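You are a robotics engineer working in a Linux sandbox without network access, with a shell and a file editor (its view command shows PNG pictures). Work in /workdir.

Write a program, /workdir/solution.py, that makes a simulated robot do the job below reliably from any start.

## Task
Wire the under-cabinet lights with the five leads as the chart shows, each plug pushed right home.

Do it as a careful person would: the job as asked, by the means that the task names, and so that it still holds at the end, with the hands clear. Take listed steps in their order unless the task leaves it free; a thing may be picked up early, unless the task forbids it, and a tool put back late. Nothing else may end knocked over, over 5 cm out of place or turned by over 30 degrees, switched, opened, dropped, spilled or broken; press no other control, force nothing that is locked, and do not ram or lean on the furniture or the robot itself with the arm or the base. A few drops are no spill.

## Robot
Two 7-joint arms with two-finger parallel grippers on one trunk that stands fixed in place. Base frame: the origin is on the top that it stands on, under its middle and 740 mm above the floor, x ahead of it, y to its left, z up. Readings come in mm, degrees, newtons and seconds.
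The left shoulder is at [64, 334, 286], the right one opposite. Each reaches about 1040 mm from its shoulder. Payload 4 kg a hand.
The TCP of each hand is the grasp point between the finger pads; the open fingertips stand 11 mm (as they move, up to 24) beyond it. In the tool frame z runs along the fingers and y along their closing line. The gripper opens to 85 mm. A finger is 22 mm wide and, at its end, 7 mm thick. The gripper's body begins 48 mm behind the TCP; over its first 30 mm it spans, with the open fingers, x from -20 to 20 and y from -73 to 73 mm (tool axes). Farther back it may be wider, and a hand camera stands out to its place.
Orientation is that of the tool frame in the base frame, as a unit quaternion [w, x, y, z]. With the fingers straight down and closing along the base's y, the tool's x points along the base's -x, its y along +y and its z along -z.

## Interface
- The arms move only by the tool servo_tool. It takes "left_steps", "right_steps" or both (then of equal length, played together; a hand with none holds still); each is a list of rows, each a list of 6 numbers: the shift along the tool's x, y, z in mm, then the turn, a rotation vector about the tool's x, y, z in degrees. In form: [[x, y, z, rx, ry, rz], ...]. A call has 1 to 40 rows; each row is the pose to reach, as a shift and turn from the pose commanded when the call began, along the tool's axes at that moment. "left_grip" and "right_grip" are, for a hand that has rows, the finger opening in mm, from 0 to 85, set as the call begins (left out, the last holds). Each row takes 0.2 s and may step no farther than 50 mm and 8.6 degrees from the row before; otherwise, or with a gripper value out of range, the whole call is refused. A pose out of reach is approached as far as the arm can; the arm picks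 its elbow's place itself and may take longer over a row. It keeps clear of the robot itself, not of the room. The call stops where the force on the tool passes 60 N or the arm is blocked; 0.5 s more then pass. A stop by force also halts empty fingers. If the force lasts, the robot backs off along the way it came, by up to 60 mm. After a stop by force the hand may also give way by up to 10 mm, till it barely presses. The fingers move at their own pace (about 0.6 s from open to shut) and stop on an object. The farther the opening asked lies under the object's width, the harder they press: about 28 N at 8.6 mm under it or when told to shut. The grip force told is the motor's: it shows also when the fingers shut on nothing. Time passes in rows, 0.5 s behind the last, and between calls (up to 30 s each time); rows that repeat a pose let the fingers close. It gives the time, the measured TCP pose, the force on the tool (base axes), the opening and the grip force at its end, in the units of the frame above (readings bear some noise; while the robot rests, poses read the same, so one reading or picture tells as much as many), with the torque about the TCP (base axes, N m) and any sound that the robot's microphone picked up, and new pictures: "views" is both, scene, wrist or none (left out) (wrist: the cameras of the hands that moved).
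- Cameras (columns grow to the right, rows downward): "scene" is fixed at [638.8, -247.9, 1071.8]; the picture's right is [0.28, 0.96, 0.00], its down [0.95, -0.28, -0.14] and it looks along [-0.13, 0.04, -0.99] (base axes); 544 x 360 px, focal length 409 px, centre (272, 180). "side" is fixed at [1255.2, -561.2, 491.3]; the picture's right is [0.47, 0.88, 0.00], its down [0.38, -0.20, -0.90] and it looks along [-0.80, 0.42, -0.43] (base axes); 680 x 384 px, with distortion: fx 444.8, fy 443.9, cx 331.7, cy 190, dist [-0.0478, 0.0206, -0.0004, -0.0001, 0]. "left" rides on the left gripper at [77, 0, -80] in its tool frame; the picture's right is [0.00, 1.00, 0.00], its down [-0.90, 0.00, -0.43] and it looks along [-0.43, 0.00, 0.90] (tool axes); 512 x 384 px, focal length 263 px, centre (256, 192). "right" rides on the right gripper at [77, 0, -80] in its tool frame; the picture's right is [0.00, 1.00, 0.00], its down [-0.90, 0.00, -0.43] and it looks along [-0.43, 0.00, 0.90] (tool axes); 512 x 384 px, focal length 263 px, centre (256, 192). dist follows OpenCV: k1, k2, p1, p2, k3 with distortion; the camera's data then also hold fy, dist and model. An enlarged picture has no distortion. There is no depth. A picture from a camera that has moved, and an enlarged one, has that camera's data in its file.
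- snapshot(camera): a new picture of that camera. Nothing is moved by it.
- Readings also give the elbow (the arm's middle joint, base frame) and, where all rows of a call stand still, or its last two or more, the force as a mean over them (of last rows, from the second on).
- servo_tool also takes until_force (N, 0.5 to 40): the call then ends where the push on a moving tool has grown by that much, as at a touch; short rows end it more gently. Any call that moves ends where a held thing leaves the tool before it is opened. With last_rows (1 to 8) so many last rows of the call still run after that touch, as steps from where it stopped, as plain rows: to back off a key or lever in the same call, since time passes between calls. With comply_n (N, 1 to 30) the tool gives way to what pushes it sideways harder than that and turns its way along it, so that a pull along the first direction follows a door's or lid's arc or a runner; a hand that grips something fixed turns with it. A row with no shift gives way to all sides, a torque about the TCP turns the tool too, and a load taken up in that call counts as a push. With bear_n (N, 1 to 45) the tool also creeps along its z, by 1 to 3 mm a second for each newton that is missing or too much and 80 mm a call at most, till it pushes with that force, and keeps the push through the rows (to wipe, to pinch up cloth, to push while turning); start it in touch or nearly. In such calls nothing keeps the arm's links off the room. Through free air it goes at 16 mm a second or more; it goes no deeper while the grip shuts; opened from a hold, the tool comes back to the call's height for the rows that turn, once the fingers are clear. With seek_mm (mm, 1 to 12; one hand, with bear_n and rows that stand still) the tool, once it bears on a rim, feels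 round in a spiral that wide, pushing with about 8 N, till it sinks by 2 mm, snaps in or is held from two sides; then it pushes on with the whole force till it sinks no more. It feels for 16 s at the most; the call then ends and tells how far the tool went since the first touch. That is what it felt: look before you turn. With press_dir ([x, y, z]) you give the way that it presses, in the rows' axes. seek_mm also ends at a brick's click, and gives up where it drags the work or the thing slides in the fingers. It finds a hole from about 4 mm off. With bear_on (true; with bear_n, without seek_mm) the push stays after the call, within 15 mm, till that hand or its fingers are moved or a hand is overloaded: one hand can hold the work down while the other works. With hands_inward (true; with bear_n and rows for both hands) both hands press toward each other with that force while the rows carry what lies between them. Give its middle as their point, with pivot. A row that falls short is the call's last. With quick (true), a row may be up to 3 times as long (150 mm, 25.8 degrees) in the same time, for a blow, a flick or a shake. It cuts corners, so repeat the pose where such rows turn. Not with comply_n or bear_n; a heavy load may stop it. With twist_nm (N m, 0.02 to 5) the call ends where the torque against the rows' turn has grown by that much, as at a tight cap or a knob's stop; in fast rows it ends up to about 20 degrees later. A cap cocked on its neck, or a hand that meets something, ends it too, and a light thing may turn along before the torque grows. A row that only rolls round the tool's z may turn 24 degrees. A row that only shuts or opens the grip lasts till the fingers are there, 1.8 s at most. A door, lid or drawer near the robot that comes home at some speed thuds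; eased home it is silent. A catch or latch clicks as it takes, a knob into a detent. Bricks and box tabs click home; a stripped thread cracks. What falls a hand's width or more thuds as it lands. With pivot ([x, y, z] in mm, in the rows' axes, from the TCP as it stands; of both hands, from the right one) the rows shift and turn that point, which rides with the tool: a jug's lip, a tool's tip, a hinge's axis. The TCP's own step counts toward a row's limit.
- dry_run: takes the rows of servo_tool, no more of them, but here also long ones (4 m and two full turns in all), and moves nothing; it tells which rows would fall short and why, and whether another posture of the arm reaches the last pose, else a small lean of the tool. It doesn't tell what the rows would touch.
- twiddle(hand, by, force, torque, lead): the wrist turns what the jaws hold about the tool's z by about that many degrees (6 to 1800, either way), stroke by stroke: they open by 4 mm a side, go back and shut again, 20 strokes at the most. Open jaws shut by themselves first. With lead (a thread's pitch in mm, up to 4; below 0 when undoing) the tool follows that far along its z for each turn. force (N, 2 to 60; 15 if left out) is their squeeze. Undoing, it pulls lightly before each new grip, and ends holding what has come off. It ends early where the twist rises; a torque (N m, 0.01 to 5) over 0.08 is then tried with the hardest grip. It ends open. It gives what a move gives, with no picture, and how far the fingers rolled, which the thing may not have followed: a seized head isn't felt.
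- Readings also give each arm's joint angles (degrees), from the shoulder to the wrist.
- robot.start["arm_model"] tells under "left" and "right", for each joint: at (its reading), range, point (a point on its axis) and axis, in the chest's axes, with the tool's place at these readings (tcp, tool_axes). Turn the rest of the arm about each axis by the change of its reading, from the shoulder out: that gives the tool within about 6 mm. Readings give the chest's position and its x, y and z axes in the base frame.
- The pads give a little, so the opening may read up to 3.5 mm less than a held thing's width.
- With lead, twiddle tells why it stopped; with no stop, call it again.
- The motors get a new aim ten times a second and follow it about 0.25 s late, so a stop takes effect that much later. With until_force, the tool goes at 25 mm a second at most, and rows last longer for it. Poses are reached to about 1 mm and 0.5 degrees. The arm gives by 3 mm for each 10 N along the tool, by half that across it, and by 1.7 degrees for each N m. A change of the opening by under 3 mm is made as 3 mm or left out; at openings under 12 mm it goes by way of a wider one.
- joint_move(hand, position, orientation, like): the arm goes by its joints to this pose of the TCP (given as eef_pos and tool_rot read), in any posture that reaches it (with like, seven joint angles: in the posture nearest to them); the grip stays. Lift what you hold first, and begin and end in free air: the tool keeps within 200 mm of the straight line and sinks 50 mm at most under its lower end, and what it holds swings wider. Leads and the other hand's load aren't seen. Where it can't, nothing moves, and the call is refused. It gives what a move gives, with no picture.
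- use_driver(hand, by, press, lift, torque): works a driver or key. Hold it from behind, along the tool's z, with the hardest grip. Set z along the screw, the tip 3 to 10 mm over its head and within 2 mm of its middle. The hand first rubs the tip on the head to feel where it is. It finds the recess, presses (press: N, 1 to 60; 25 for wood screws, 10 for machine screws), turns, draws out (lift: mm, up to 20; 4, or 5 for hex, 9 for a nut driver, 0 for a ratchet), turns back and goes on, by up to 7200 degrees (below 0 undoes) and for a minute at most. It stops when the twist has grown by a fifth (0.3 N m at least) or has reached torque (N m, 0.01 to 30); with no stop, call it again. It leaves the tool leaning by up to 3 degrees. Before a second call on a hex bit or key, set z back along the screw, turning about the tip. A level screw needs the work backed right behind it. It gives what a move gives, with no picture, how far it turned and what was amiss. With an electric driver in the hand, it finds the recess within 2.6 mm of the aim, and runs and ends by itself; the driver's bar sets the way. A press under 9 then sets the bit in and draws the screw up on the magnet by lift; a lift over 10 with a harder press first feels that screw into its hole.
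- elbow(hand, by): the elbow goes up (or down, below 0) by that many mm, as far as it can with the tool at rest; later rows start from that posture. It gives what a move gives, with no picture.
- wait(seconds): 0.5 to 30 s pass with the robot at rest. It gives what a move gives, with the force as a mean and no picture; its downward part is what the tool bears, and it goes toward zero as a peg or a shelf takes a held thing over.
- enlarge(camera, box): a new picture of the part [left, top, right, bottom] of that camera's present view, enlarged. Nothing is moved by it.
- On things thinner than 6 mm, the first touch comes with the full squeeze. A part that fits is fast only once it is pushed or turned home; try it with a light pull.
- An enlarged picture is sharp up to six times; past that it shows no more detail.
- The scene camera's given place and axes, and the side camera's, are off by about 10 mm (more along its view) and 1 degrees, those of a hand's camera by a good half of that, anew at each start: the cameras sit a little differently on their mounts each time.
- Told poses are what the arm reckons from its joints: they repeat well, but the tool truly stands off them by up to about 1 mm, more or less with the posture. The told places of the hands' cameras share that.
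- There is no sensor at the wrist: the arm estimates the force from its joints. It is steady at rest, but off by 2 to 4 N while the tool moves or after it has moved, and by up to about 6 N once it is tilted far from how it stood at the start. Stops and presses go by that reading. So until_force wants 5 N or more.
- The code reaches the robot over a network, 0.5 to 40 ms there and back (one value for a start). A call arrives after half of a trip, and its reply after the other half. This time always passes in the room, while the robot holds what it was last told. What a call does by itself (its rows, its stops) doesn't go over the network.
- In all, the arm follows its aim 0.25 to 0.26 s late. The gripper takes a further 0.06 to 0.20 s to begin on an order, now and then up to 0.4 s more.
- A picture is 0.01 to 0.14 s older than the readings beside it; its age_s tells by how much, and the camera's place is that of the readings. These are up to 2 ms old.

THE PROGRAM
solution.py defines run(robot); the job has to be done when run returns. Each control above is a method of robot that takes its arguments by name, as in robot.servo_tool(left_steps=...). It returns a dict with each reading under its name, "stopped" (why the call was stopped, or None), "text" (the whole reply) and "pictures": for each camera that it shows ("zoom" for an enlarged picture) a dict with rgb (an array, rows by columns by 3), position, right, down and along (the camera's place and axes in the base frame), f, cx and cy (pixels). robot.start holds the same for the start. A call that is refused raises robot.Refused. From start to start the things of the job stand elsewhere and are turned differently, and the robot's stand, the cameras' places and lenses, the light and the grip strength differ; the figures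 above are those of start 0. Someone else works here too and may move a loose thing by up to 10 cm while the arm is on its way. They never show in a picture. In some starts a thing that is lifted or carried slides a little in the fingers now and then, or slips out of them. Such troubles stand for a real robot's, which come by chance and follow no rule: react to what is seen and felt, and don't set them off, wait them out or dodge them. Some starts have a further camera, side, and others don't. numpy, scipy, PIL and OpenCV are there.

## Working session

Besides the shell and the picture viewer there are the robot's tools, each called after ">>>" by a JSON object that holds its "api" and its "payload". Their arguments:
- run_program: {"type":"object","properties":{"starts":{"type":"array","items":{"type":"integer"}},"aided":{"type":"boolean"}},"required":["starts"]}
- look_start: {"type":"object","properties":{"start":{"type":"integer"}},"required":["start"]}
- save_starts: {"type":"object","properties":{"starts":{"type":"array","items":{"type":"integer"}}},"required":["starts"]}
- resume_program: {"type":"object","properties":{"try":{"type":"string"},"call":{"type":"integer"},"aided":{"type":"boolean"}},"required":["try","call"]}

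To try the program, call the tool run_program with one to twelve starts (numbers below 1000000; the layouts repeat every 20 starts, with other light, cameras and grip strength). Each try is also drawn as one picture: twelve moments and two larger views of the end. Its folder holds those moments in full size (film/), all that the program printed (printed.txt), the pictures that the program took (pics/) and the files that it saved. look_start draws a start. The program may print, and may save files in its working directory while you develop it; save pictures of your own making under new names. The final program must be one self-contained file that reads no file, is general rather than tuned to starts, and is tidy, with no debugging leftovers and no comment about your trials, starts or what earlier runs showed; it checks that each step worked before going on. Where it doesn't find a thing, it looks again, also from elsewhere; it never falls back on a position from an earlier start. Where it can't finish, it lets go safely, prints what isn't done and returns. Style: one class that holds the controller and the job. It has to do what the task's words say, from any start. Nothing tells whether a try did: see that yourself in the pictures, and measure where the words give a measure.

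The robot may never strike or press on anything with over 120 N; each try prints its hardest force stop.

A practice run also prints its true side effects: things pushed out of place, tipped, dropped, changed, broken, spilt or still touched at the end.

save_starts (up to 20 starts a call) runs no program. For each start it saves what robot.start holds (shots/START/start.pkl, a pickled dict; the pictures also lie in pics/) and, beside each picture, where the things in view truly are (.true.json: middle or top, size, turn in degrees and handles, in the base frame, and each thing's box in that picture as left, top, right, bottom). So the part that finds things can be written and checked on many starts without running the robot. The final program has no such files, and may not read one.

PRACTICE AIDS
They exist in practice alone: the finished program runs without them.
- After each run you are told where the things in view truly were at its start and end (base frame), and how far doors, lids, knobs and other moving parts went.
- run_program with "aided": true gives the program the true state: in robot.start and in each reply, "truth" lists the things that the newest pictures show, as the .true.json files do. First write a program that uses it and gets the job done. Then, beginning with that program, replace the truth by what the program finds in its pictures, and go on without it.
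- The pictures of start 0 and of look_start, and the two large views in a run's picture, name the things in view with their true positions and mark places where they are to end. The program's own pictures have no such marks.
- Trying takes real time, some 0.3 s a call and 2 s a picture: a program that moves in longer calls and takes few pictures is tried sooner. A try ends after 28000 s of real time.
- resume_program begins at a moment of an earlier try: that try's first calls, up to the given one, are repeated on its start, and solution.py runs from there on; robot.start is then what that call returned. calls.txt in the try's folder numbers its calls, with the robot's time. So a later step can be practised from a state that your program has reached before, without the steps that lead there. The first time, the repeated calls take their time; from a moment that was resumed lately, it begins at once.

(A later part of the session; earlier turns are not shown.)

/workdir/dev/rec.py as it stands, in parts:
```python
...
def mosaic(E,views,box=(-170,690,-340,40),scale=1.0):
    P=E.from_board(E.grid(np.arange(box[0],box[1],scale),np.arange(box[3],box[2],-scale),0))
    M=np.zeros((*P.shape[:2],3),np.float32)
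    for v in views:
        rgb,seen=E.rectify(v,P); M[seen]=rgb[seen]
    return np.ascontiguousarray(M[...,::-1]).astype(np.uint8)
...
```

```bash
cd /workdir && cat src/80_job.py src/60_survey.py; cat dev/build.sh; cat dev/x_final.py; cat dev/x_job.py
```

```text
    # ------------------------------------------------------------------ what to do next

    def loop_of(self, colour, first, second):
        """Roughly where a cord comes to lie between two plugs that point at the board."""
        inward = self.level(self.inward)
        span = np.linalg.norm((second - first)[:2])
        depth = max(0.0, (CORD_LENGTH[colour] - span) / 2 + 0.2 * span)
        angles = np.linspace(0, np.pi, 60)
        out = np.sin(angles).clip(0, 1)
        share = (1 - np.sign(np.cos(angles)) * np.sqrt(1 - out ** (280 / max(span, 50)))) / 2
        return (first + np.outer(share, second - first) + np.outer(TAIL - depth * out, inward)) * (1, 1, 0)

    @staticmethod
    def covering(loop, plug):
        """From 0 to 1: how much a cord that lies like this keeps the fingers from a plug."""
        gap = np.linalg.norm((loop - plug.position)[:, :2], axis=1).min()
        return float(np.clip((31 - gap) / 12, 0, 1))

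    def winding(self, plug):
        """By how much a plug's cord turns to the left on its way to the other plug."""
        return np.sum(self.wrap(np.diff([self.bearing(run) for run in np.diff(plug.cord, axis=0)])))

    def uncrossed(self, left, right):
        """The plugs of a lead in that order along the sockets which leaves no coil in its cord."""
        turns = self.wrap(self.inward - right.yaw) - self.wrap(self.inward - left.yaw)
        crossed = left.cord is not None and self.winding(left) + turns < 0
        return (right, left) if crossed else (left, right)

    def allotments(self):
        """Every way to give the loose plugs their sockets, as lists of (plug, socket)."""
        loose = sorted((plug for plug in self.plugs if plug.socket is None),
                       key=lambda plug: self.to_board(plug.position)[0])
        begun = [(plug, self.counterpart(plug.partner.socket))
                 for plug in loose if plug.partner.socket is not None]
        leads = [self.uncrossed(left, right)
                 for left, right in itertools.combinations(loose, 2) if left.partner is right]
        free = [pair for pair in self.pairs if not set(pair[1:]) & set(self.seated)]
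        for order in itertools.permutations(free):
            if all(lead[0].colour == pair[0] for lead, pair in zip(leads, order)):
                yield begun + [move for lead, pair in zip(leads, order)
                               for move in zip(lead, sorted(pair[1:]))]

    def order_costs(self, moves):
        """For each move (plug, socket): the least cost of all of them, if it comes first.

        What costs is a plug or cord that comes to lie over plugs that are still loose, a plug
        taken across its partner, a lead dragged far, and a lead left half done.
        """
        plugs = [plug for plug, _ in moves]
        mates = [next((k for k, other in enumerate(plugs) if other is plug.partner), None) for plug in plugs]
        places = [self.to_board(plug.position)[0] for plug in plugs]
        harm, drag = {}, {}
        for i, (plug, socket) in enumerate(moves):
            seat, partner = self.seat(socket), self.to_board(plug.partner.position)[0]
            way = np.linalg.norm(seat - plug.position)
            crossing = np.clip(1 - np.sign(places[i] - partner) * (SOCKET_U[socket] - partner) / 50, 0, 1.5)
            towed = np.linalg.norm(seat - plug.partner.position) - 0.85 * CORD_LENGTH[plug.colour]
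            drag[i, True], drag[i, False] = 0.003 * way, 0.005 * way + 1.2 * crossing + 0.004 * max(0, towed)
            body = seat + np.outer((0, TAIL / 2, TAIL), self.level(self.inward))
            overhead = [3 * self.covering(body, other) + 0.25 * ((u - places[i]) * (u - SOCKET_U[socket]) < 0)
                        for other, u in zip(plugs, places)]
            for last, end in ((True, self.seat(self.counterpart(socket))), (False, plug.partner.position)):
                loop = self.loop_of(plug.colour, seat, end)
                harm[i, last] = [(0.5 + 0.5 * last) * self.covering(loop, other) + over
                                 for other, over in zip(plugs, overhead)]

        def cost(left, i):
            last = mates[i] not in left
            others = left - {i, mates[i]}
            return drag[i, last] + least(left - {i}) + sum(
                1.5 * harm[i, last][k] if mates[k] in left else harm[i, last][k] + 0.6 for k in others)

        @functools.cache
        def least(left):
            return min((cost(left, i) for i in left), default=0.0)

        return [cost(frozenset(range(len(moves))), i) for i in range(len(moves))]

    def choices(self):
        """What might be done next, best first, as (plug, socket, the allotment it is part of)."""
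        options = []
        for moves in self.allotments():
            for (plug, socket), cost in zip(moves, self.order_costs(moves)):
                cost += (min(1.0, self.clutter(self.plan, plug, 16) / 60)
                         + 2 * (not self.fingers_fit(plug, plug)) + 0.3 * self.attempts_at(plug.position)
                         + (plug.certainty < 12) + (plug.score < PLUG_SCORE))
                options.append((cost, plug, socket, moves))
        return [option[1:] for option in sorted(options, key=lambda option: option[0])]

    def turn_for(self, plug, socket):
        """The turn on a plug's way to its socket that leaves no coil in its cord, if a wrist can make it."""
        turn = self.wrap(self.inward - plug.yaw)
        if plug.partner.socket is None or plug.partner.cord is None:
            return turn
        wanted = 180.0 * np.sign(socket - plug.partner.socket) - self.winding(plug.partner)
        uncoiling = turn + 360 * round((wanted - turn) / 360)
        return uncoiling if abs(uncoiling) < 270 else turn

    def ways(self, plug, socket):
        """The ways to put a lying plug into a socket in one go, as (cost, hand, flip, poses)."""
        for hand, flip in itertools.product(self.ready_hands(), (False, True)):
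            grasp = self.grasp_pose(hand, plug.position, plug.yaw, flip)
            home = grasp and self.home_pose(hand, self.hold_of(grasp, plug.position, plug.yaw), socket)
            if home:
                a, b = self.arm_coordinates(hand, grasp), self.arm_coordinates(hand, home)
                coiled = abs(b[1] + b[3] - a[1] - a[3] - self.turn_for(plug, socket)) > 180
                cost = (1.5 * self.lean_of(grasp) + 2 * self.lean_of(home) + 20 * flip + 300 * coiled
                        + 15 * self.ready_hands().index(hand) + 25 * max(0, self.tries[hand, socket] - 1))
                yield cost, hand, flip, [self.backed(grasp, HOVER_Z), grasp, home]

    # ------------------------------------------------------------------ the job

    def plug_in(self, plug, socket, dearest):
        """Put a plug into a socket; tell whether there is a way that costs no more than dearest."""
        for cost, hand, flip, poses in sorted(self.ways(plug, socket), key=lambda way: way[0]):
            if cost > dearest:
                break
            self.take_turn(hand)
            if self.feasible(hand, poses):
                self.pick(hand, plug, flip)
                self.tries[hand, socket] += 1
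                self.insert(socket)
                self.remember(plug, self.seat(socket))
                return True
        return False

    def clear_for(self, plug, socket, moves):
        """Lay aside a plug that this one's finished loop would cover; tell whether one was."""
        if plug.partner.socket is None or self.tries["clearing", socket] >= 2:
            return False
        loop = self.loop_of(plug.colour, self.seat(socket), plug.partner.position)
        for other, its_socket in moves:
            covered = other is not plug and self.covering(loop, other) > 0.5
            if covered and not self.attempts_at(other.position):
                self.tries["clearing", socket] += 1
                if self.lay_aside(other, its_socket, loop):
                    return True
        return False

    def step(self):
        """Look at the bench, then put one plug in, or lay one where it is easier to take."""
        self.survey()
        for plug, socket, moves in self.choices():
            attempts = self.attempts_at(plug.position)
            hemmed_in = not self.fingers_fit(plug, plug) or (attempts > 1 and attempts % 3 != 1)
            if ((hemmed_in and (self.tug(plug) or self.sweep(plug))) or self.clear_for(plug, socket, moves)
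                    or self.plug_in(plug, socket, 250) or self.lay_aside(plug, socket)
                    or self.plug_in(plug, socket, np.inf) or self.tug(plug)):
                return
        loose = [plug for plug in self.plugs if plug.socket is None]
        loose.sort(key=lambda plug: self.distance(self.nearest_hand(plug), plug))
        if not any(self.sweep(plug) for plug in loose):
            raise Setback("no plug is in reach")

    def recover(self):
        """Lay down a plug that is still held, and get the fingers clear."""
        held = self.held
        if held and self.holds_plug(held.hand):
            spot = self.free_spot(held.hand, held.flip, held.plug, self.measured(held.hand)[0])
            place = ((held.plug.position, held.plug.yaw) if spot is None
                     else (spot, self.resting_yaw(held.plug)))
            try:
                self.put_down(*place)
                self.remember(held.plug, place[0])
            except Setback:
                self.feel(held.hand, self.shifted(self.command[held.hand], -CARRY_Z * UP), 8)
        for hand in HANDS:
            if self.measured(hand)[0][2] < CLEAR_Z - 30 or (self.held and self.held.hand == hand):
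                self.let_go(hand)

    def prepare(self):
        """Find the board, calibrate the hand cameras and read which socket goes with which."""
        self.find_board()
        near, far = self.bench_hands()
        views = self.calibrate(near)
        if not views:
            raise Setback("the sockets can't be made out")
        views += self.calibrate(far) or self.calibrate(far)
        self.pairs = [("red", DRIVER_OUT, SENSOR_IN), ("black", SENSOR_OUT, CONTROLLER_IN)]
        self.pairs += [("white", *pair) for pair in self.read_names(views)]

    def advance(self):
        """Do the next thing that is needed."""
        self.recover()
        if not self.pairs:
            self.prepare()
        for socket in sorted(self.unchecked):
            self.check_seat(socket)
        if len(self.seated) < len(SOCKET_U):
            self.step()
        elif self.unchecked:
            raise Setback("a plug stands out of its socket")

    def undone(self):
        """The sockets that have no plug that was seen to be home."""
        return [name for socket, name in enumerate(SOCKET_NAMES)
                if socket not in self.seated or socket in self.unchecked]

    def work(self):
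        """Do the job, take the hands clear and say how it stands."""
        setbacks = []
        for _ in range(ROUNDS):
            try:
                self.advance()
                setbacks = []
            except (Setback, self.robot.Refused) as setback:
                print(f"Setback: {setback}.")
                setbacks.append(str(setback))
            if not self.undone() or (setbacks and setbacks.count(setbacks[-1]) > 6):
                break
        for hand in HANDS:
            with contextlib.suppress(Setback):
                self.recover()
                self.park(hand)
        if self.undone():
            print(f"Not done: no plug is known to be home in {', '.join(self.undone())}.")
        else:
            print("All five leads are in, and each plug is home.")
    # ------------------------------------------------------------------ the leads from above

    def survey_views(self, u, v, height, swing):
        """Enlarged pictures, all from one place, that together show the bench before the board."""
        for lower, hand in itertools.product(range(0, 200, 20), self.ready_hands()):
            eye = self.from_board((u, v, height - lower))
            pose = self.within_reach(hand, self.camera_pose(hand, eye, self.inward + swing, 4),
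                                     self.from_board((u, v / 2, 0)), 14)
            if pose:
                break
        else:
            raise Setback("no hand can look down on the leads")
        self.take_turn(hand)
        self.travel(hand, pose, grip=OPEN)
        rows, columns = self.robot.start["pictures"][hand]["rgb"].shape[:2]
        width, depth = columns // 3 + 6, rows // 3 + 4
        return [self.look(hand, (left, top, left + width, top + depth))
                for top in (0, int(0.58 * rows) - depth)
                for left in (0, (columns - width) // 2, columns - width)]

    def missing(self, plugs):
        """The colour of each plug that there must be besides these."""
        wanted = collections.Counter(2 * [colour for colour, *_ in self.pairs])
        return list((wanted - collections.Counter(plug.colour for plug in plugs)).elements())

    def seated_plug(self, socket):
        return SimpleNamespace(colour=self.seated[socket], position=self.seat(socket),
                               yaw=self.inward, score=1.0, socket=socket)

    def survey(self):
        """Find all plugs and link them by their cords, looking from elsewhere if need be."""
        self.plugs = []
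        du, dv, _ = 45 * min(self.tries["misled"], 1) * self.level(137 * self.tries["misled"])
        vantages = ((250 + du, -290 + dv / 2, 500, 0), (400, -260, 440, 0), (100, -260, 440, 0),
                    (300, -330, 420, 15), (250, -230, 500, 0))
        for look, (vantage, leniency) in enumerate(zip(vantages, (1, 1, 1, 0.8, 0.5))):
            plan = self.plan_view(self.survey_views(*vantage), BENCH, 1.0)
            plugs = [self.seated_plug(socket) for socket in self.seated]
            for colour in 2 * ("red", "white", "black"):
                if colour in self.missing(plugs):
                    plugs += self.loose_plugs(plan, colour, plugs, leniency * PLUG_SCORE)
            for colour in self.missing(plugs) if look >= 2 else ():
                plugs += self.hidden_plugs(plan, plugs, colour)
            if self.missing(plugs):
                continue
            self.doubts = {colour: self.link_plugs(plan, plugs, colour) for colour in CORD_LENGTH}
            self.plan, self.plugs = plan, plugs
            unsure = [plug for plug in plugs if plug.socket is not None and plug.certainty < 12]
            if not unsure:
                return
            self.remember(unsure[0], unsure[0].position)
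        if not self.plugs:
            raise Setback("not all plugs are to be seen")

#!/bin/bash
cd /workdir; cat src/*.py > dev/sol.py
if [ -n "$1" ]; then cat dev/sol.py dev/$1.py > solution.py; fi


def run(robot):
    Electrician(robot).work()
import pickle,copy,time
class Spy:
    def __init__(s,r): s.r=r; s.start=r.start; s.Refused=r.Refused; s.truth=r.start.get('truth'); s.n=0; s.log=open('log.txt','w')
    def __getattr__(s,name):
        def f(**k):
            o=getattr(s.r,name)(**k); s.n+=1
            if o.get('truth'): s.truth=o['truth']
            ex=[l.replace(": the force on the tool changed by as much as was asked; the commanded pose now lies on the row's line, as far along as the tool got",' F') for l in o['text'].split('\n') if not l.startswith(('left_','right_','chest','right joints','left joints','time'))]
            h='left' if 'left_steps' in k else 'right'
            if name in('joint_move','elbow'): print('NOTE',name,np.round(o[k['hand']+'_joint angles']).tolist(),ex,file=s.log,flush=True)
            if name in('servo_tool','dry_run'): print('   #',s.n,name[:5],h,len(k[h+'_steps']),{a:b for a,b in k.items() if 'steps' not in a},o.get(h+'_eef_pos'),o.get(h+'_wrist_force'),o.get(h+'_gripper_width'),ex,'J',np.round(o.get(h+'_joint angles',[])).astype(int).tolist(),file=s.log,flush=True)
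            return o
        return f
def slim(v):
    v=copy.copy(v); v.rgb=v.rgb.astype(np.uint8); return v
class Dbg(Electrician):
    def __init__(s,r): super().__init__(r); s.rec=[]; s.states={}; s.tags=[]
    def say(s,*a): print(*a,file=s.robot.log,flush=True)
    def tplugs(s): return [t for t in (s.robot.truth or []) if 'plug' in t['name']]
    def near(s,p):
        T=s.tplugs()
        return min(T,key=lambda t:np.linalg.norm(t['centre']-p)) if T else None
    def uv(s,p): return s.to_board(p)[:2].round().astype(int).tolist()
    def survey_views(s,*a):
        v=super().survey_views(*a); s.robot.snapshot(camera='scene')
        s.rec.append(dict(kind='survey',views=[slim(x) for x in v],truth=s.robot.truth,seated=dict(s.seated),beliefs=copy.deepcopy(s.beliefs),n=s.robot.n)); return v
    def survey(s):
        s.states[s.robot.n]={k:copy.deepcopy(getattr(s,k)) for k in('command','mount','sockets','origin','board_yaw','pairs','seated','home_gaps','beliefs','attempts','tries','arm')}
        n=len(s.rec); super().survey()
        T=s.tplugs(); idx=lambda p:int(np.argmin([np.linalg.norm(x['centre']-p.position) for x in T]))
        ok=len(T)==10 and all(idx(p)//2==idx(p.partner)//2 for p in s.plugs)
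        err=max(np.linalg.norm(T[idx(p)]['centre']-p.position) for p in s.plugs) if T else -1
        s.say('SURVEY',s.robot.n,'looks',len(s.rec)-n,'pairs ok',ok,'margin',round(min(9999,min(p.certainty for p in s.plugs))),'min score',round(min(p.score for p in s.plugs),2),'err',round(err))
    def look_at(s,*a):
        s.lastview=super().look_at(*a); return s.lastview
    def find_again(s,plan,plug,turned=0):
        p=super().find_again(plan,plug,turned); t=s.near(p.position)
        if turned: return p
        s.rec.append(dict(kind='seat' if plug.socket is not None else 'hover',view=slim(s.lastview),plug=(p.colour,p.position,p.yaw),guess=(plug.position,plug.yaw),truth=t,all=s.tplugs(),n=s.robot.n))
        if t: s.say('SEAT' if plug.socket is not None else 'HOVER',s.robot.n,s.lastview.hand,p.colour,s.uv(p.position),round(s.wrap(p.yaw-s.inward)),'score %.2f'%p.score,'err',(s.frame(p.yaw).T@(p.position-t['centre'])).round(1),round(s.wrap(p.yaw-t['yaw']-90)),'tilt',t['tilt'],'clutter',round(s.clutter(plan,p,14)),round(s.clutter(plan,p,19)))
        return p
    def inhand(s,tag):
        hand,hold=s.held.hand,s.held.hold
        P,R=s.measured(hand); w=P+R@hold[0]
        v=s.look(hand,(171,170,341,298)); t=s.near(w)
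        s.rec.append(dict(kind='hand',tag=tag,view=slim(v),hold=hold,tool=(P,R),truth=t,colour=s.held.plug.colour,n=s.robot.n))
        if t:
            A=R@hold[1]; s.say('HAND',s.robot.n,tag,'true-model',(A.T@(t['centre']-w)).round(1),'dyaw',round(s.wrap(t['yaw']+90-s.bearing(A[:,0]))),'tilt',t['tilt'],'w',s.opening(hand))
    def carry(s,goal):
        if not hasattr(s.held,'shot'): s.held.shot=1; s.inhand('grip')
        super().carry(goal)
    def pick(s,hand,known,flip):
        s.say('PICK',hand,known.colour,s.uv(known.position),'flip',flip); super().pick(hand,known,flip)
    def push_home(s,hand,hold,home):
        if s.held: s.inhand('pre')
        n=s.robot.n; r=super().push_home(hand,hold,home)
        d=s.frame(s.inward).T@(s.measured(hand)[0]-home[0])+(10,0,0)
        s.say('PUSH',r,'calls',s.robot.n-n,'depth/side/up',d.round(1),'ang %.1f'%s.miss(hand,home)[1]); return r
    def seek(s,*a):
        s.say('SEEK'); s.tags.append('seek'); super().seek(*a)
    def insert(s,socket):
        s.say('INSERT',socket); super().insert(socket)
    def put_down(s,p,yaw):
        s.say('PUT',s.uv(p)); s.tags.append('put'); super().put_down(p,yaw)
    def tug(s,plug):
        r=super().tug(plug); s.say('TUG',s.robot.n,plug.colour,s.uv(plug.position),r,s.uv(s.attempts[-1]) if r else ''); s.tags.append('tug'); return r
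    def sweep(s,plug):
        r=super().sweep(plug); s.say('TUG sweep',s.robot.n,plug.colour,s.uv(plug.position),r); s.tags+=['sweep']*r; return r
    def seat_gap(s,socket):
        g=super().seat_gap(socket); s.say('GAP',socket,g if g is None else round(g,1)); return g
    def step(s):
        try: super().step()
        except Setback as e: s.say('SETBACK',s.robot.n,e); raise
def run(robot):
    E=Dbg(Spy(robot)); t=time.process_time()
    try: E.work()
    finally: pickle.dump(dict(origin=E.origin,yaw=E.board_yaw,mount=E.mount,sockets=E.sockets,pairs=E.pairs,rec=E.rec,states=E.states,start=dict(E.robot.start,truth=None,pictures={h:dict(p,rgb=p['rgb']*0) for h,p in E.robot.start['pictures'].items() if h in HANDS})),open('d.pkl','wb'))
    robot.snapshot(camera='scene'); T=E.tplugs(); at=[]
    for x in T:
        u,v,z=E.to_board(x['centre']); k=int(np.argmin(abs(SOCKET_U-u))); at.append(k if abs(v+12)<3.5 and abs(z-33)<3 else -1)
    print('TRUE',[tuple(sorted(at[i:i+2])) for i in range(0,len(at),2)],'seated',len(E.seated),'t',round(E.state['time']),'cpu',round(time.process_time()-t),dict(collections.Counter(E.tags)))
```

```bash
cd /workdir && cat src/30_cam.py src/50_plugs.py; cat dev/seq2.py; ls runs/031_start166111/pics | grep png | tr '\n' ' ' | cut -c1-3500
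```

```text
    # ------------------------------------------------------------------ cameras

    def make_view(self, picture, hand=None):
        """A picture with its camera; a hand camera's pose is put right by its calibration."""
        axes = np.column_stack([picture["right"], picture["down"], picture["along"]])
        view = SimpleNamespace(
            rgb=picture["rgb"].astype(np.float32), f=picture["f"], hand=hand,
            centre=np.array([picture["cx"], picture["cy"]]) - 0.5, last_row=np.inf,
            told=(np.array(picture["position"], float), Rotation.from_matrix(axes).as_matrix()))
        return self.remount(view, self.mount[hand] if hand else np.zeros(6))

    @staticmethod
    def remount(view, error):
        position, axes = view.told
        view.position = position + axes @ error[:3]
        view.axes = axes @ Rotation.from_rotvec(error[3:], degrees=True).as_matrix()
        return view

    def look(self, hand, box=None):
        """A new picture of a hand camera, or of a part of its field."""
        if box is None:
            picture = self.robot.snapshot(camera=hand)["pictures"][hand]
        else:
            picture = self.robot.enlarge(camera=hand, box=[int(b) for b in box])["pictures"]["zoom"]
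        view = self.make_view(picture, hand)
        position, axes = self.measured(hand)
        reach = np.interp(self.opening(hand), (30, 60, 85), (FINGER_REACH, 20.5, 11.5))
        fingertip = position + axes @ (FINGER_HALF_WIDTH + 2, 0, reach + 1)
        view.last_row = self.project(view, fingertip)[1]
        return view

    def look_at(self, hand, point, zoom):
        """An enlarged picture round a point."""
        picture = self.robot.start["pictures"][hand]
        size = np.array(picture["rgb"].shape[1::-1])
        mounted = self.make_view(picture, hand)
        before = Rotation.from_quat(np.roll(self.robot.start[hand + "_tool_rot"], -1)).as_matrix()
        position, axes = self.measured(hand)
        carried = self.robot.start[hand + "_eef_pos"] + before @ axes.T @ (point - position)
        part = np.round(size / zoom)
        corner = np.clip(np.round(self.project(mounted, carried) - part / 2), 0, size - part)
        return self.look(hand, [*corner, *(corner + part)])

    @staticmethod
    def project(view, points):
        local = (points - view.position) @ view.axes
        return view.centre + view.f * local[..., :2] / np.maximum(local[..., 2:], 1.0)

    @staticmethod
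    def sample(image, pixels):
        """Image values at a two-dimensional array of sub-pixel places."""
        pixels = pixels.astype(np.float32)
        return cv2.remap(image, pixels[..., 0], pixels[..., 1], cv2.INTER_LINEAR,
                         borderMode=cv2.BORDER_REPLICATE)

    @staticmethod
    def in_picture(view, pixels, margin=1.0):
        """Which places lie in the picture, and not where the fingers may be."""
        rows, columns = view.rgb.shape[:2]
        return ((pixels[..., 0] >= margin) & (pixels[..., 0] <= columns - 1 - margin)
                & (pixels[..., 1] >= margin)
                & (pixels[..., 1] <= min(rows - 1, view.last_row) - margin))

    def rectify(self, view, points):
        """Colours of a grid of points, and which of them the picture shows."""
        pixels = self.project(view, points)
        return self.sample(view.rgb, pixels), self.in_picture(view, pixels)

    @staticmethod
    def grid(xs, ys, zs):
        """Points of a plane as an image-shaped array; one of the three is a single number."""
        points = np.stack(np.meshgrid(xs, ys, zs, indexing="ij"), axis=-1)
        return points.squeeze().transpose(1, 0, 2)

    def camera_pose(self, hand, eye, heading, pitch):
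        """The tool pose that puts the hand camera at eye."""
        start = self.robot.start
        before = Rotation.from_quat(np.roll(start[hand + "_tool_rot"], -1)).as_matrix()
        offset = before.T @ (start["pictures"][hand]["position"] - start[hand + "_eef_pos"])
        axes = self.tool_axes(heading, pitch)
        return eye - axes @ offset, axes

    # ------------------------------------------------------------------ plugs in pictures

    def plan_view(self, views, box, scale):
        """Views from one place, redrawn as one that looks straight down on the bench.

        It covers box (u0, u1, v0, v1) at scale mm a pixel, and tells for each colour of lead
        how much each pixel looks like it.
        """
        eye = views[0].position
        u, v, height = self.to_board(eye)
        plane = self.grid(np.arange(box[0], box[1], scale), np.arange(box[3], box[2], -scale), 0.0)
        before_board = plane[..., 1] < min(-2.0, -v * BOX_TOP / (height - BOX_TOP))
        bench = before_board | (plane[..., 0] < BOARD[0] - 20) | (plane[..., 0] > BOARD[1] + 20)
        contrast = np.zeros((*bench.shape, 3), np.float32)
        shown = np.zeros(bench.shape, bool)
        for view in views:
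            rgb, seen = self.rectify(view, self.from_board(plane))
            if (seen & bench).sum() < 100:
                continue
            bare = np.where((seen & bench)[..., None], rgb, np.median(rgb[seen & bench], axis=0))
            small = cv2.resize(bare, None, fx=scale / 2, fy=scale / 2, interpolation=cv2.INTER_AREA)
            small = cv2.medianBlur(np.round(small).astype(np.uint8), 31).astype(np.float32)
            ground = cv2.resize(cv2.GaussianBlur(small, (0, 0), 2), bench.shape[::-1])
            contrast[seen] = np.log((rgb + 8) / (ground + 8))[seen]
            shown |= seen
        dark = np.clip(-contrast.max(axis=2), 0, 1.2)
        return SimpleNamespace(
            position=eye, axes=self.frame(self.board_yaw) @ np.diag([1.0, -1.0, -1.0]),
            f=height / scale, centre=np.array([u - box[0], box[3] - v]) / scale, scale=scale,
            shown=shown, bench=bench & shown, tint=self.tints(contrast),
            dark_edges=(dark - cv2.GaussianBlur(dark, (0, 0), 4 / scale)) / 0.2)

    @staticmethod
    def tints(contrast):
        """From 0 to 1, how red, black and white each pixel is, by its contrast to the bench."""
        redness = contrast[..., 0] - contrast[..., 1:].max(axis=2)
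        return {"red": np.clip((redness - 0.3) / 0.45, 0, 1),
                "black": np.clip((-contrast.max(axis=2) - 0.4) / 0.35, 0, 1)
                * np.clip((0.6 - redness) / 0.3, 0, 1),
                "white": np.clip((contrast.min(axis=2) - 0.04) / 0.24, 0, 1)}

    @staticmethod
    @functools.cache
    def plug_parts():
        """Points on the plug's convex parts: body, strain relief and the start of the cord."""
        ring = np.array([(0, np.cos(a), np.sin(a)) for a in np.radians(np.arange(0, 360, 22.5))])
        ball = np.array([d for d in itertools.product((0, 0.5, 1), repeat=3) if max(d) == 1])
        corner = (np.array([BODY_END, HALF_WIDTH, HALF_WIDTH]) - EDGE_RADIUS
                  + EDGE_RADIUS * ball / np.linalg.norm(ball, axis=1, keepdims=True))
        body = np.vstack([corner * signs for signs in itertools.product((-1, 1), repeat=3)])
        relief = np.vstack([4.2 * ring + (-BODY_END, 0, 0), 2.8 * ring + (TAIL, 0, 0)])
        cord = np.vstack([CORD_RADIUS * ring + (x, 0, 0) for x in (TAIL, TAIL - 8)])
        return body, relief, cord

    def outline(self, view, position, axes):
        """Pixels along a plug's silhouette, and their outward normals, each a millimetre long."""
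        size = view.f / ((position - view.position) @ view.axes[:, 2])
        hulls = []
        for part in self.plug_parts():
            pixels = self.project(view, position + part @ axes.T).astype(np.float32)
            corners = cv2.convexHull(pixels, clockwise=False)[:, 0].astype(float)
            sides = np.roll(corners, -1, axis=0) - corners
            lengths = np.linalg.norm(sides, axis=1) + 1e-9
            hulls.append((corners, sides, lengths, sides[:, ::-1] * (1, -1) / lengths[:, None]))
        cut = self.project(view, position + axes @ (TAIL - 8, 0, 0))
        points, normals = [], []
        for hull, count in zip(hulls, (64, 28, 20)):
            corners, sides, lengths, outward = hull
            along = (np.arange(count) + 0.5) / count * lengths.sum()
            side = np.searchsorted(np.cumsum(lengths), along)
            share = (np.cumsum(lengths)[side] - along) / lengths[side]
            spots = corners[side] + sides[side] * (1 - share[:, None])
            keep = np.linalg.norm(spots - cut, axis=1) > (CORD_RADIUS + 0.5) * size
            for other in hulls:
                if other is not hull:
                    beyond = np.einsum("psk,sk->ps", spots[:, None] - other[0], other[3])
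                    keep &= beyond.max(axis=1) > 0.7 * size
            points.append(spots[keep])
            normals.append(outward[side][keep] * size)
        return np.vstack(points), np.vstack(normals)

    def top_face(self, view, position, axes):
        """Pixels round a plug's flat top, and their inward normals."""
        half = np.array([BODY_END, HALF_WIDTH]) - 1.8
        sides = [((share * (half[0] - 1), sign * half[1], HALF_WIDTH), (0, -sign, 0))
                 for sign in (-1, 1) for share in np.linspace(-1, 1, 20)]
        ends = [((sign * half[0], share * (half[1] - 1), HALF_WIDTH), (-sign, 0, 0))
                for sign in (-1, 1) for share in np.linspace(-1, 1, 10)]
        points, normals = np.array(sides + ends).transpose(1, 0, 2) @ axes.T
        pixels = self.project(view, position + points)
        return pixels, self.project(view, position + points + 0.7 * normals) - pixels

    def outline_match(self, plan, colour, position, axes, depths, shifts):
        """For each shift: how well a plug's colour fills its outline and ends there, 1 at best.

        Close by, a black plug is told from its shadow by its sharp, dark rim round a lighter top.
        """
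        image, (points, normals) = plan.tint[colour], self.outline(plan, position, axes)
        if colour == "black" and plan.scale < 0.5:
            image = plan.dark_edges
            points, normals = map(np.vstack, zip((points, normals), self.top_face(plan, position, axes)))
        spots = points + shifts[:, None]
        steps = [self.sample(image, spots - depth * normals) - self.sample(image, spots + depth * normals)
                 for depth in depths]
        return np.clip(steps, -1, 1).mean(axis=(0, 2))

    def fit_plug(self, plan, colour, position, yaws, reach, depths=(0.5, 1.0, 1.8)):
        """The best place of a lying plug among these yaws and within reach mm of a position."""
        offsets = np.linspace(-reach, reach, 13)
        offsets = np.array(list(itertools.product(offsets, offsets, [0.0])))
        shifts = self.project(plan, position + offsets) - self.project(plan, position)
        best = SimpleNamespace(score=-np.inf)
        for yaw in yaws:
            scores = self.outline_match(plan, colour, position, self.frame(yaw), depths, shifts)
            if scores.max() > best.score:
                best = SimpleNamespace(colour=colour, position=position + offsets[scores.argmax()],
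                                       yaw=float(yaw), score=float(scores.max()), socket=None)
        return best

    def refine_plug(self, plan, plug):
        """The plug placed exactly. A white one must be solid, too: crossing cords have its outline."""
        for spread, reach in ((10, 3.0), (3, 0.9)):
            plug = self.fit_plug(plan, plug.colour, plug.position,
                                 plug.yaw + np.linspace(-spread, spread, 9), reach)
        if plug.colour == "white":
            top = self.grid(np.arange(-10, 11), np.arange(-4, 5), HALF_WIDTH) @ self.frame(plug.yaw).T
            pixels = self.project(plan, plug.position + top)
            plug.score *= float(self.sample(plan.tint["white"], pixels).mean())
        return plug

    def cover(self, plan, position, yaw, grow=0.0):
        """Which pixels a plug's body and strain relief cover."""
        mask = np.zeros(plan.shown.shape, np.uint8)
        for part in self.plug_parts()[:2]:
            pixels = self.project(plan, position + part @ self.frame(yaw).T)
            hull = cv2.convexHull(np.round(pixels).astype(np.int32))
            cv2.fillConvexPoly(mask, hull, 1)
            if grow:
                cv2.polylines(mask, [hull], True, 1, int(round(2 * grow / plan.scale)))
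        return mask > 0

    def loose_plugs(self, plan, colour, known, least_score):
        """The likeliest plugs of a colour besides the known ones, no more than are missing."""
        count = self.missing(known).count(colour)
        margin = np.ones((int(20 / plan.scale),) * 2, np.uint8)
        tint = plan.tint[colour] * cv2.dilate(plan.bench.astype(np.uint8), margin)
        for plug in known:
            tint = tint * ~self.cover(plan, plug.position, plug.yaw, 2.0)
        bulk = cv2.GaussianBlur(tint, (0, 0), 4.0 / plan.scale)
        window = np.ones((int(9 / plan.scale),) * 2, np.uint8)
        rows, columns = np.nonzero((bulk > 0.45) & (bulk >= cv2.dilate(bulk, window)))
        plugs = []
        for k in np.argsort(-bulk[rows, columns])[:3 * count + 8]:
            position = self.on_plane(plan, np.array([columns[k], rows[k]]), HALF_WIDTH)[0]
            plug = self.fit_plug(plan, colour, position, range(0, 360, 12), 7.0, (1.2, 2.4))
            plugs.append(self.refine_plug(plan, plug))
        found = []
        for plug in sorted(plugs, key=lambda plug: -plug.score):
            if plug.score > least_score and all(
                    np.linalg.norm(plug.position - other.position) > 11 for other in known + found):
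                found.append(plug)
        return found[:count]

    def seat(self, socket, hand=None):
        """The middle of a plug that is home in a socket, as this hand knows it."""
        sockets = self.sockets[hand] if hand else np.mean(list(self.sockets.values()), axis=0)
        return sockets[socket] - BODY_END * self.level(self.inward)

import sys,glob,json,numpy as np,cv2
# usage: seq2.py run x0 x1 y0 y1 first cols scale
run=sys.argv[1]; x0,x1,y0,y1,first,cols=map(int,sys.argv[2:8]); sc=float(sys.argv[8])
F=sorted(glob.glob(f'runs/{run}/pics/*zoom.json'),key=lambda p:int(p.split('/')[-1].split('_')[0]))
groups=[]
for f in F:
    j=json.load(open(f))
    if j['position'][2]<330: groups.append(None); continue
    if not groups or groups[-1] is None or len(groups[-1])==6: groups.append([])
    groups[-1].append((f,j))
groups=[g for g in groups if g]
X,Y=np.meshgrid(np.arange(x0,x1,1/sc),np.arange(y1,y0,-1/sc)); P=np.dstack([X,Y,X*0+5]); out=[]
for k,g in list(enumerate(groups))[first:]:
    im=np.zeros((*X.shape,3),np.uint8)
    for f,j in g:
        I=cv2.imread(f[:-4]+'png'); L=(P-j['position'])@np.array([j['right'],j['down'],j['along']]).T
        u=(j['cx']+j['f']*L[...,0]/L[...,2]).astype('f4'); v=(j['cy']+j['f']*L[...,1]/L[...,2]).astype('f4')
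        m=(u>1)&(u<I.shape[1]-2)&(v>1)&(v<I.shape[0]-2); im[m]=cv2.remap(I,u,v,1)[m]
    cv2.putText(im,f"{k} {g[0][0].split('/')[-1][:3]}",(3,im.shape[0]-5),0,0.5,(0,255,255),1); im[:,-2:]=0; im[-1]=0; out.append(im)
while len(out)%cols: out.append(out[0]*0)
cv2.imwrite('v/a.png',np.vstack([np.hstack(out[i:i+cols]) for i in range(0,len(out),cols)])); print(len(groups))
000_left.png 000_right.png 000_scene.png 000_side.png 004_right.png 007_right.png 010_right.png 012_right.png 015_right.png 017_right.png 021_left.png 023_left.png 026_left.png 028_left.png 031_left.png 035_zoom.png 036_zoom.png 037_zoom.png 038_zoom.png 039_zoom.png 040_zoom.png 044_zoom.png 076_zoom.png 078_zoom.png 079_zoom.png 080_zoom.png 081_zoom.png 082_zoom.png 083_zoom.png 087_zoom.png 117_zoom.png 120_zoom.png 121_zoom.png 122_zoom.png 123_zoom.png 124_zoom.png 125_zoom.png 128_zoom.png 159_zoom.png 161_zoom.png 162_zoom.png 163_zoom.png 164_zoom.png 165_zoom.png 166_zoom.png 170_zoom.png 199_zoom.png 201_zoom.png 202_zoom.png 203_zoom.png 204_zoom.png 205_zoom.png 206_zoom.png 210_zoom.png 241_zoom.png 243_zoom.png 244_zoom.png 245_zoom.png 246_zoom.png 247_zoom.png 248_zoom.png 252_zoom.png 279_zoom.png 281_zoom.png 282_zoom.png 283_zoom.png 284_zoom.png 285_zoom.png 286_zoom.png 289_zoom.png 319_zoom.png 321_zoom.png 322_zoom.png 323_zoom.png 324_zoom.png 325_zoom.png 326_zoom.png 329_zoom.png 358_zoom.png 360_zoom.png 361_zoom.png 362_zoom.png 363_zoom.png 364_zoom.png 365_zoom.png 368_zoom.png 397_zoom.png 399_zoom.png 400_zoom.png 401_zoom.png 402_zoom.png 403_zoom.png 404_zoom.png 407_zoom.png 441_zoom.png 443_zoom.png 445_zoom.png 447_zoom.png 449_zoom.png 451_zoom.png 453_zoom.png 456_zoom.png 458_zoom.png 460_zoom.png 462_zoom.png 463_zoom.png 464_zoom.png 465_zoom.png 466_zoom.png 467_zoom.png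 470_zoom.png 507_zoom.png 509_zoom.png 511_zoom.png 513_zoom.png 515_zoom.png 517_zoom.png 519_zoom.png 521_zoom.png 523_zoom.png 525_zoom.png 527_zoom.png 528_zoom.png 529_zoom.png 530_zoom.png 531_zoom.png 532_zoom.png 536_zoom.png 575_zoom.png 577_zoom.png 579_zoom.png 581_zoom.png 583_zoom.png 585_zoom.png 587_zoom.png 589_zoom.png 591_zoom.png 593_zoom.png 596_zoom.png 597_zoom.png 598_zoom.png 599_zoom.png 600_zoom.png 601_zoom.png 608_zoom.png 609_zoom.png 610_zoom.png 611_zoom.png 612_zoom.png 613_zoom.png 624_zoom.png 625_zoom.png 626_zoom.png 627_zoom.png 628_zoom.png 629_zoom.png 633_zoom.png 671_zoom.png 673_zoom.png 675_zoom.png 677_zoom.png 679_zoom.png 681_zoom.png 683_zoom.png 685_zoom.png 688_zoom.png 690_zoom.png 692_zoom.png 693_zoom.png 694_zoom.png 695_zoom.png 696_zoom.png 697_zoom.png 707_zoom.png 708_zoom.png 709_zoom.png 710_zoom.png 711_zoom.png 712_zoom.png 715_zoom.png 750_zoom.png 752_zoom.png 754_zoom.png 756_zoom.png 758_zoom.png 760_zoom.png 762_zoom.png 764_zoom.png 766_zoom.png 769_zoom.png 
```

```bash
cd /workdir && awk '{printf "%s:%s:%s ", $1,$2,substr($4,1,3)}' runs/031_start166111/calls.txt | grep -o '[0-9]*:[0-9.]*:\(enl\|sna\|dry\|joi\)' | tr '\n' ' '; ls runs/031_start166111/pics | head -3; cat runs/031_start166111/pics/$(ls runs/031_start166111/pics | grep json | tail -1)
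```

```text
3:7.9:sna 6:11.7:sna 8:13.5:sna 10:15.9:sna 12:18.9:sna 14:21.6:sna 17:29.0:sna 19:31.3:sna 21:34.5:sna 23:37.4:sna 25:39.6:sna 28:46.4:enl 29:46.4:enl 30:46.4:enl 31:46.5:enl 32:46.5:enl 33:46.5:enl 34:50.1:dry 36:53.2:enl 61:93.5:enl 63:97.3:enl 64:97.3:enl 65:97.4:enl 66:97.4:enl 67:97.4:enl 68:97.4:enl 69:100.8:dry 71:103.7:enl 96:141.8:enl 98:145.2:enl 99:145.2:enl 100:145.2:enl 101:145.3:enl 102:145.3:enl 103:145.3:enl 104:148.0:dry 106:150.7:enl 133:193.5:enl 135:196.7:enl 136:196.8:enl 137:196.8:enl 138:196.8:enl 139:196.8:enl 140:196.9:enl 141:199.4:dry 143:202.5:enl 169:242.0:enl 171:245.4:enl 172:245.4:enl 173:245.5:enl 174:245.5:enl 175:245.5:enl 176:245.6:enl 177:247.4:dry 179:250.3:enl 207:300.7:enl 209:304.2:enl 210:304.2:enl 211:304.2:enl 212:304.2:enl 213:304.3:enl 214:304.3:enl 215:306.3:dry 217:309.2:enl 242:346.5:enl 244:349.7:enl 245:349.7:enl 246:349.8:enl 247:349.8:enl 248:349.8:enl 249:349.8:enl 250:351.3:dry 252:354.4:enl 279:405.3:enl 281:408.5:enl 282:408.5:enl 283:408.6:enl 284:408.6:enl 285:408.6:enl 286:408.6:enl 287:410.3:dry 289:414.3:enl 316:460.7:enl 318:464.3:enl 319:464.3:enl 320:464.4:enl 321:464.4:enl 322:464.4:enl 323:464.4:enl 324:465.4:dry 326:469.5:enl 353:516.9:enl 355:520.3:enl 356:520.3:enl 357:520.4:enl 358:520.4:enl 359:520.4:enl 360:520.4:enl 361:521.3:dry 363:524.5:enl 395:574.1:enl 397:576.1:enl 399:578.2:enl 401:580.2:enl 403:582.2:enl 405:584.3:enl 407:586.3:enl 409:588.4:enl 411:590.5:enl 413:592.5:enl 415:596.4:enl 416:596.4:enl 417:596.4:enl 418:596.4:enl 419:596.5:enl 420:596.5:enl 421:597.4:dry 423:600.5:enl 458:654.1:enl 460:656.1:enl 462:658.2:enl 464:660.2:enl 466:662.2:enl 468:664.3:enl 470:666.3:enl 472:668.4:enl 474:670.5:enl 476:672.5:enl 478:676.2:enl 479:676.2:enl 480:676.2:enl 481:676.2:enl 482:676.3:enl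 483:676.3:enl 485:680.3:dry 487:683.3:enl 524:743.1:enl 526:745.1:enl 528:747.1:enl 530:749.2:enl 532:751.2:enl 534:753.2:enl 536:755.3:enl 538:757.3:enl 540:759.6:enl 542:761.6:enl 544:765.3:enl 545:765.3:enl 546:765.3:enl 547:765.4:enl 548:765.4:enl 549:765.4:enl 556:783.5:enl 557:783.5:enl 558:783.5:enl 559:783.5:enl 560:783.6:enl 561:783.6:enl 571:809.2:enl 572:809.2:enl 573:809.2:enl 574:809.3:enl 575:809.3:enl 576:809.3:enl 578:813.2:dry 580:816.8:enl 617:879.1:enl 619:881.2:enl 621:883.2:enl 623:885.2:enl 625:887.3:enl 627:889.3:enl 629:891.3:enl 631:893.4:enl 633:895.5:enl 635:897.5:enl 637:901.1:enl 638:901.2:enl 639:901.2:enl 640:901.2:enl 641:901.2:enl 642:901.3:enl 652:924.2:enl 653:924.2:enl 654:924.2:enl 655:924.2:enl 656:924.2:enl 657:924.3:enl 658:925.0:dry 660:928.1:enl 694:976.3:enl 696:978.3:enl 698:980.3:enl 700:982.4:enl 702:984.4:enl 704:986.4:enl 706:988.5:enl 708:990.5:enl 710:992.6:enl 712:994.7:enl 000_left.json
000_left.png
000_right.json
{"position": [759.9, -147.9, 186.2], "right": [-0.9861, 0.0032, -0.1662], "down": [-0.0757, 0.8815, 0.4662], "along": [0.1479, 0.4723, -0.8689], "f": 576.1, "cx": 248.3, "cy": 421.3, "age_s": 0.064}
```

```bash
cd /workdir && python3 dev/seq2.py 031_start166111 230 560 -400 -80 0 5 0.9
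```

```text
17
```

```bash
cd /workdir && cat > dev/mosaic.py <<'E'
import sys,cv2,numpy as np
# usage: mosaic.py run cols scale n1 n2 ...
run=sys.argv[1]; cols=int(sys.argv[2]); sc=float(sys.argv[3]); out=[]
for n in sys.argv[4:]:
    I=cv2.imread(f'runs/{run}/pics/{int(n):03d}_zoom.png'); I=cv2.resize(I,(int(512*sc),int(384*sc)),interpolation=cv2.INTER_AREA)
    cv2.putText(I,n,(3,15),0,0.5,(0,255,255),1); out.append(I)
while len(out)%cols: out.append(out[0]*0)
cv2.imwrite('v/b.png',np.vstack([np.hstack(out[i:i+cols]) for i in range(0,len(out),cols)]))
E
python3 dev/mosaic.py 031_start166111 4 0.65 117 159 407 441 443 445 470 507 511 536 575 579 633 671 675 715 750 752 754 756
```

```text
(no output)
```

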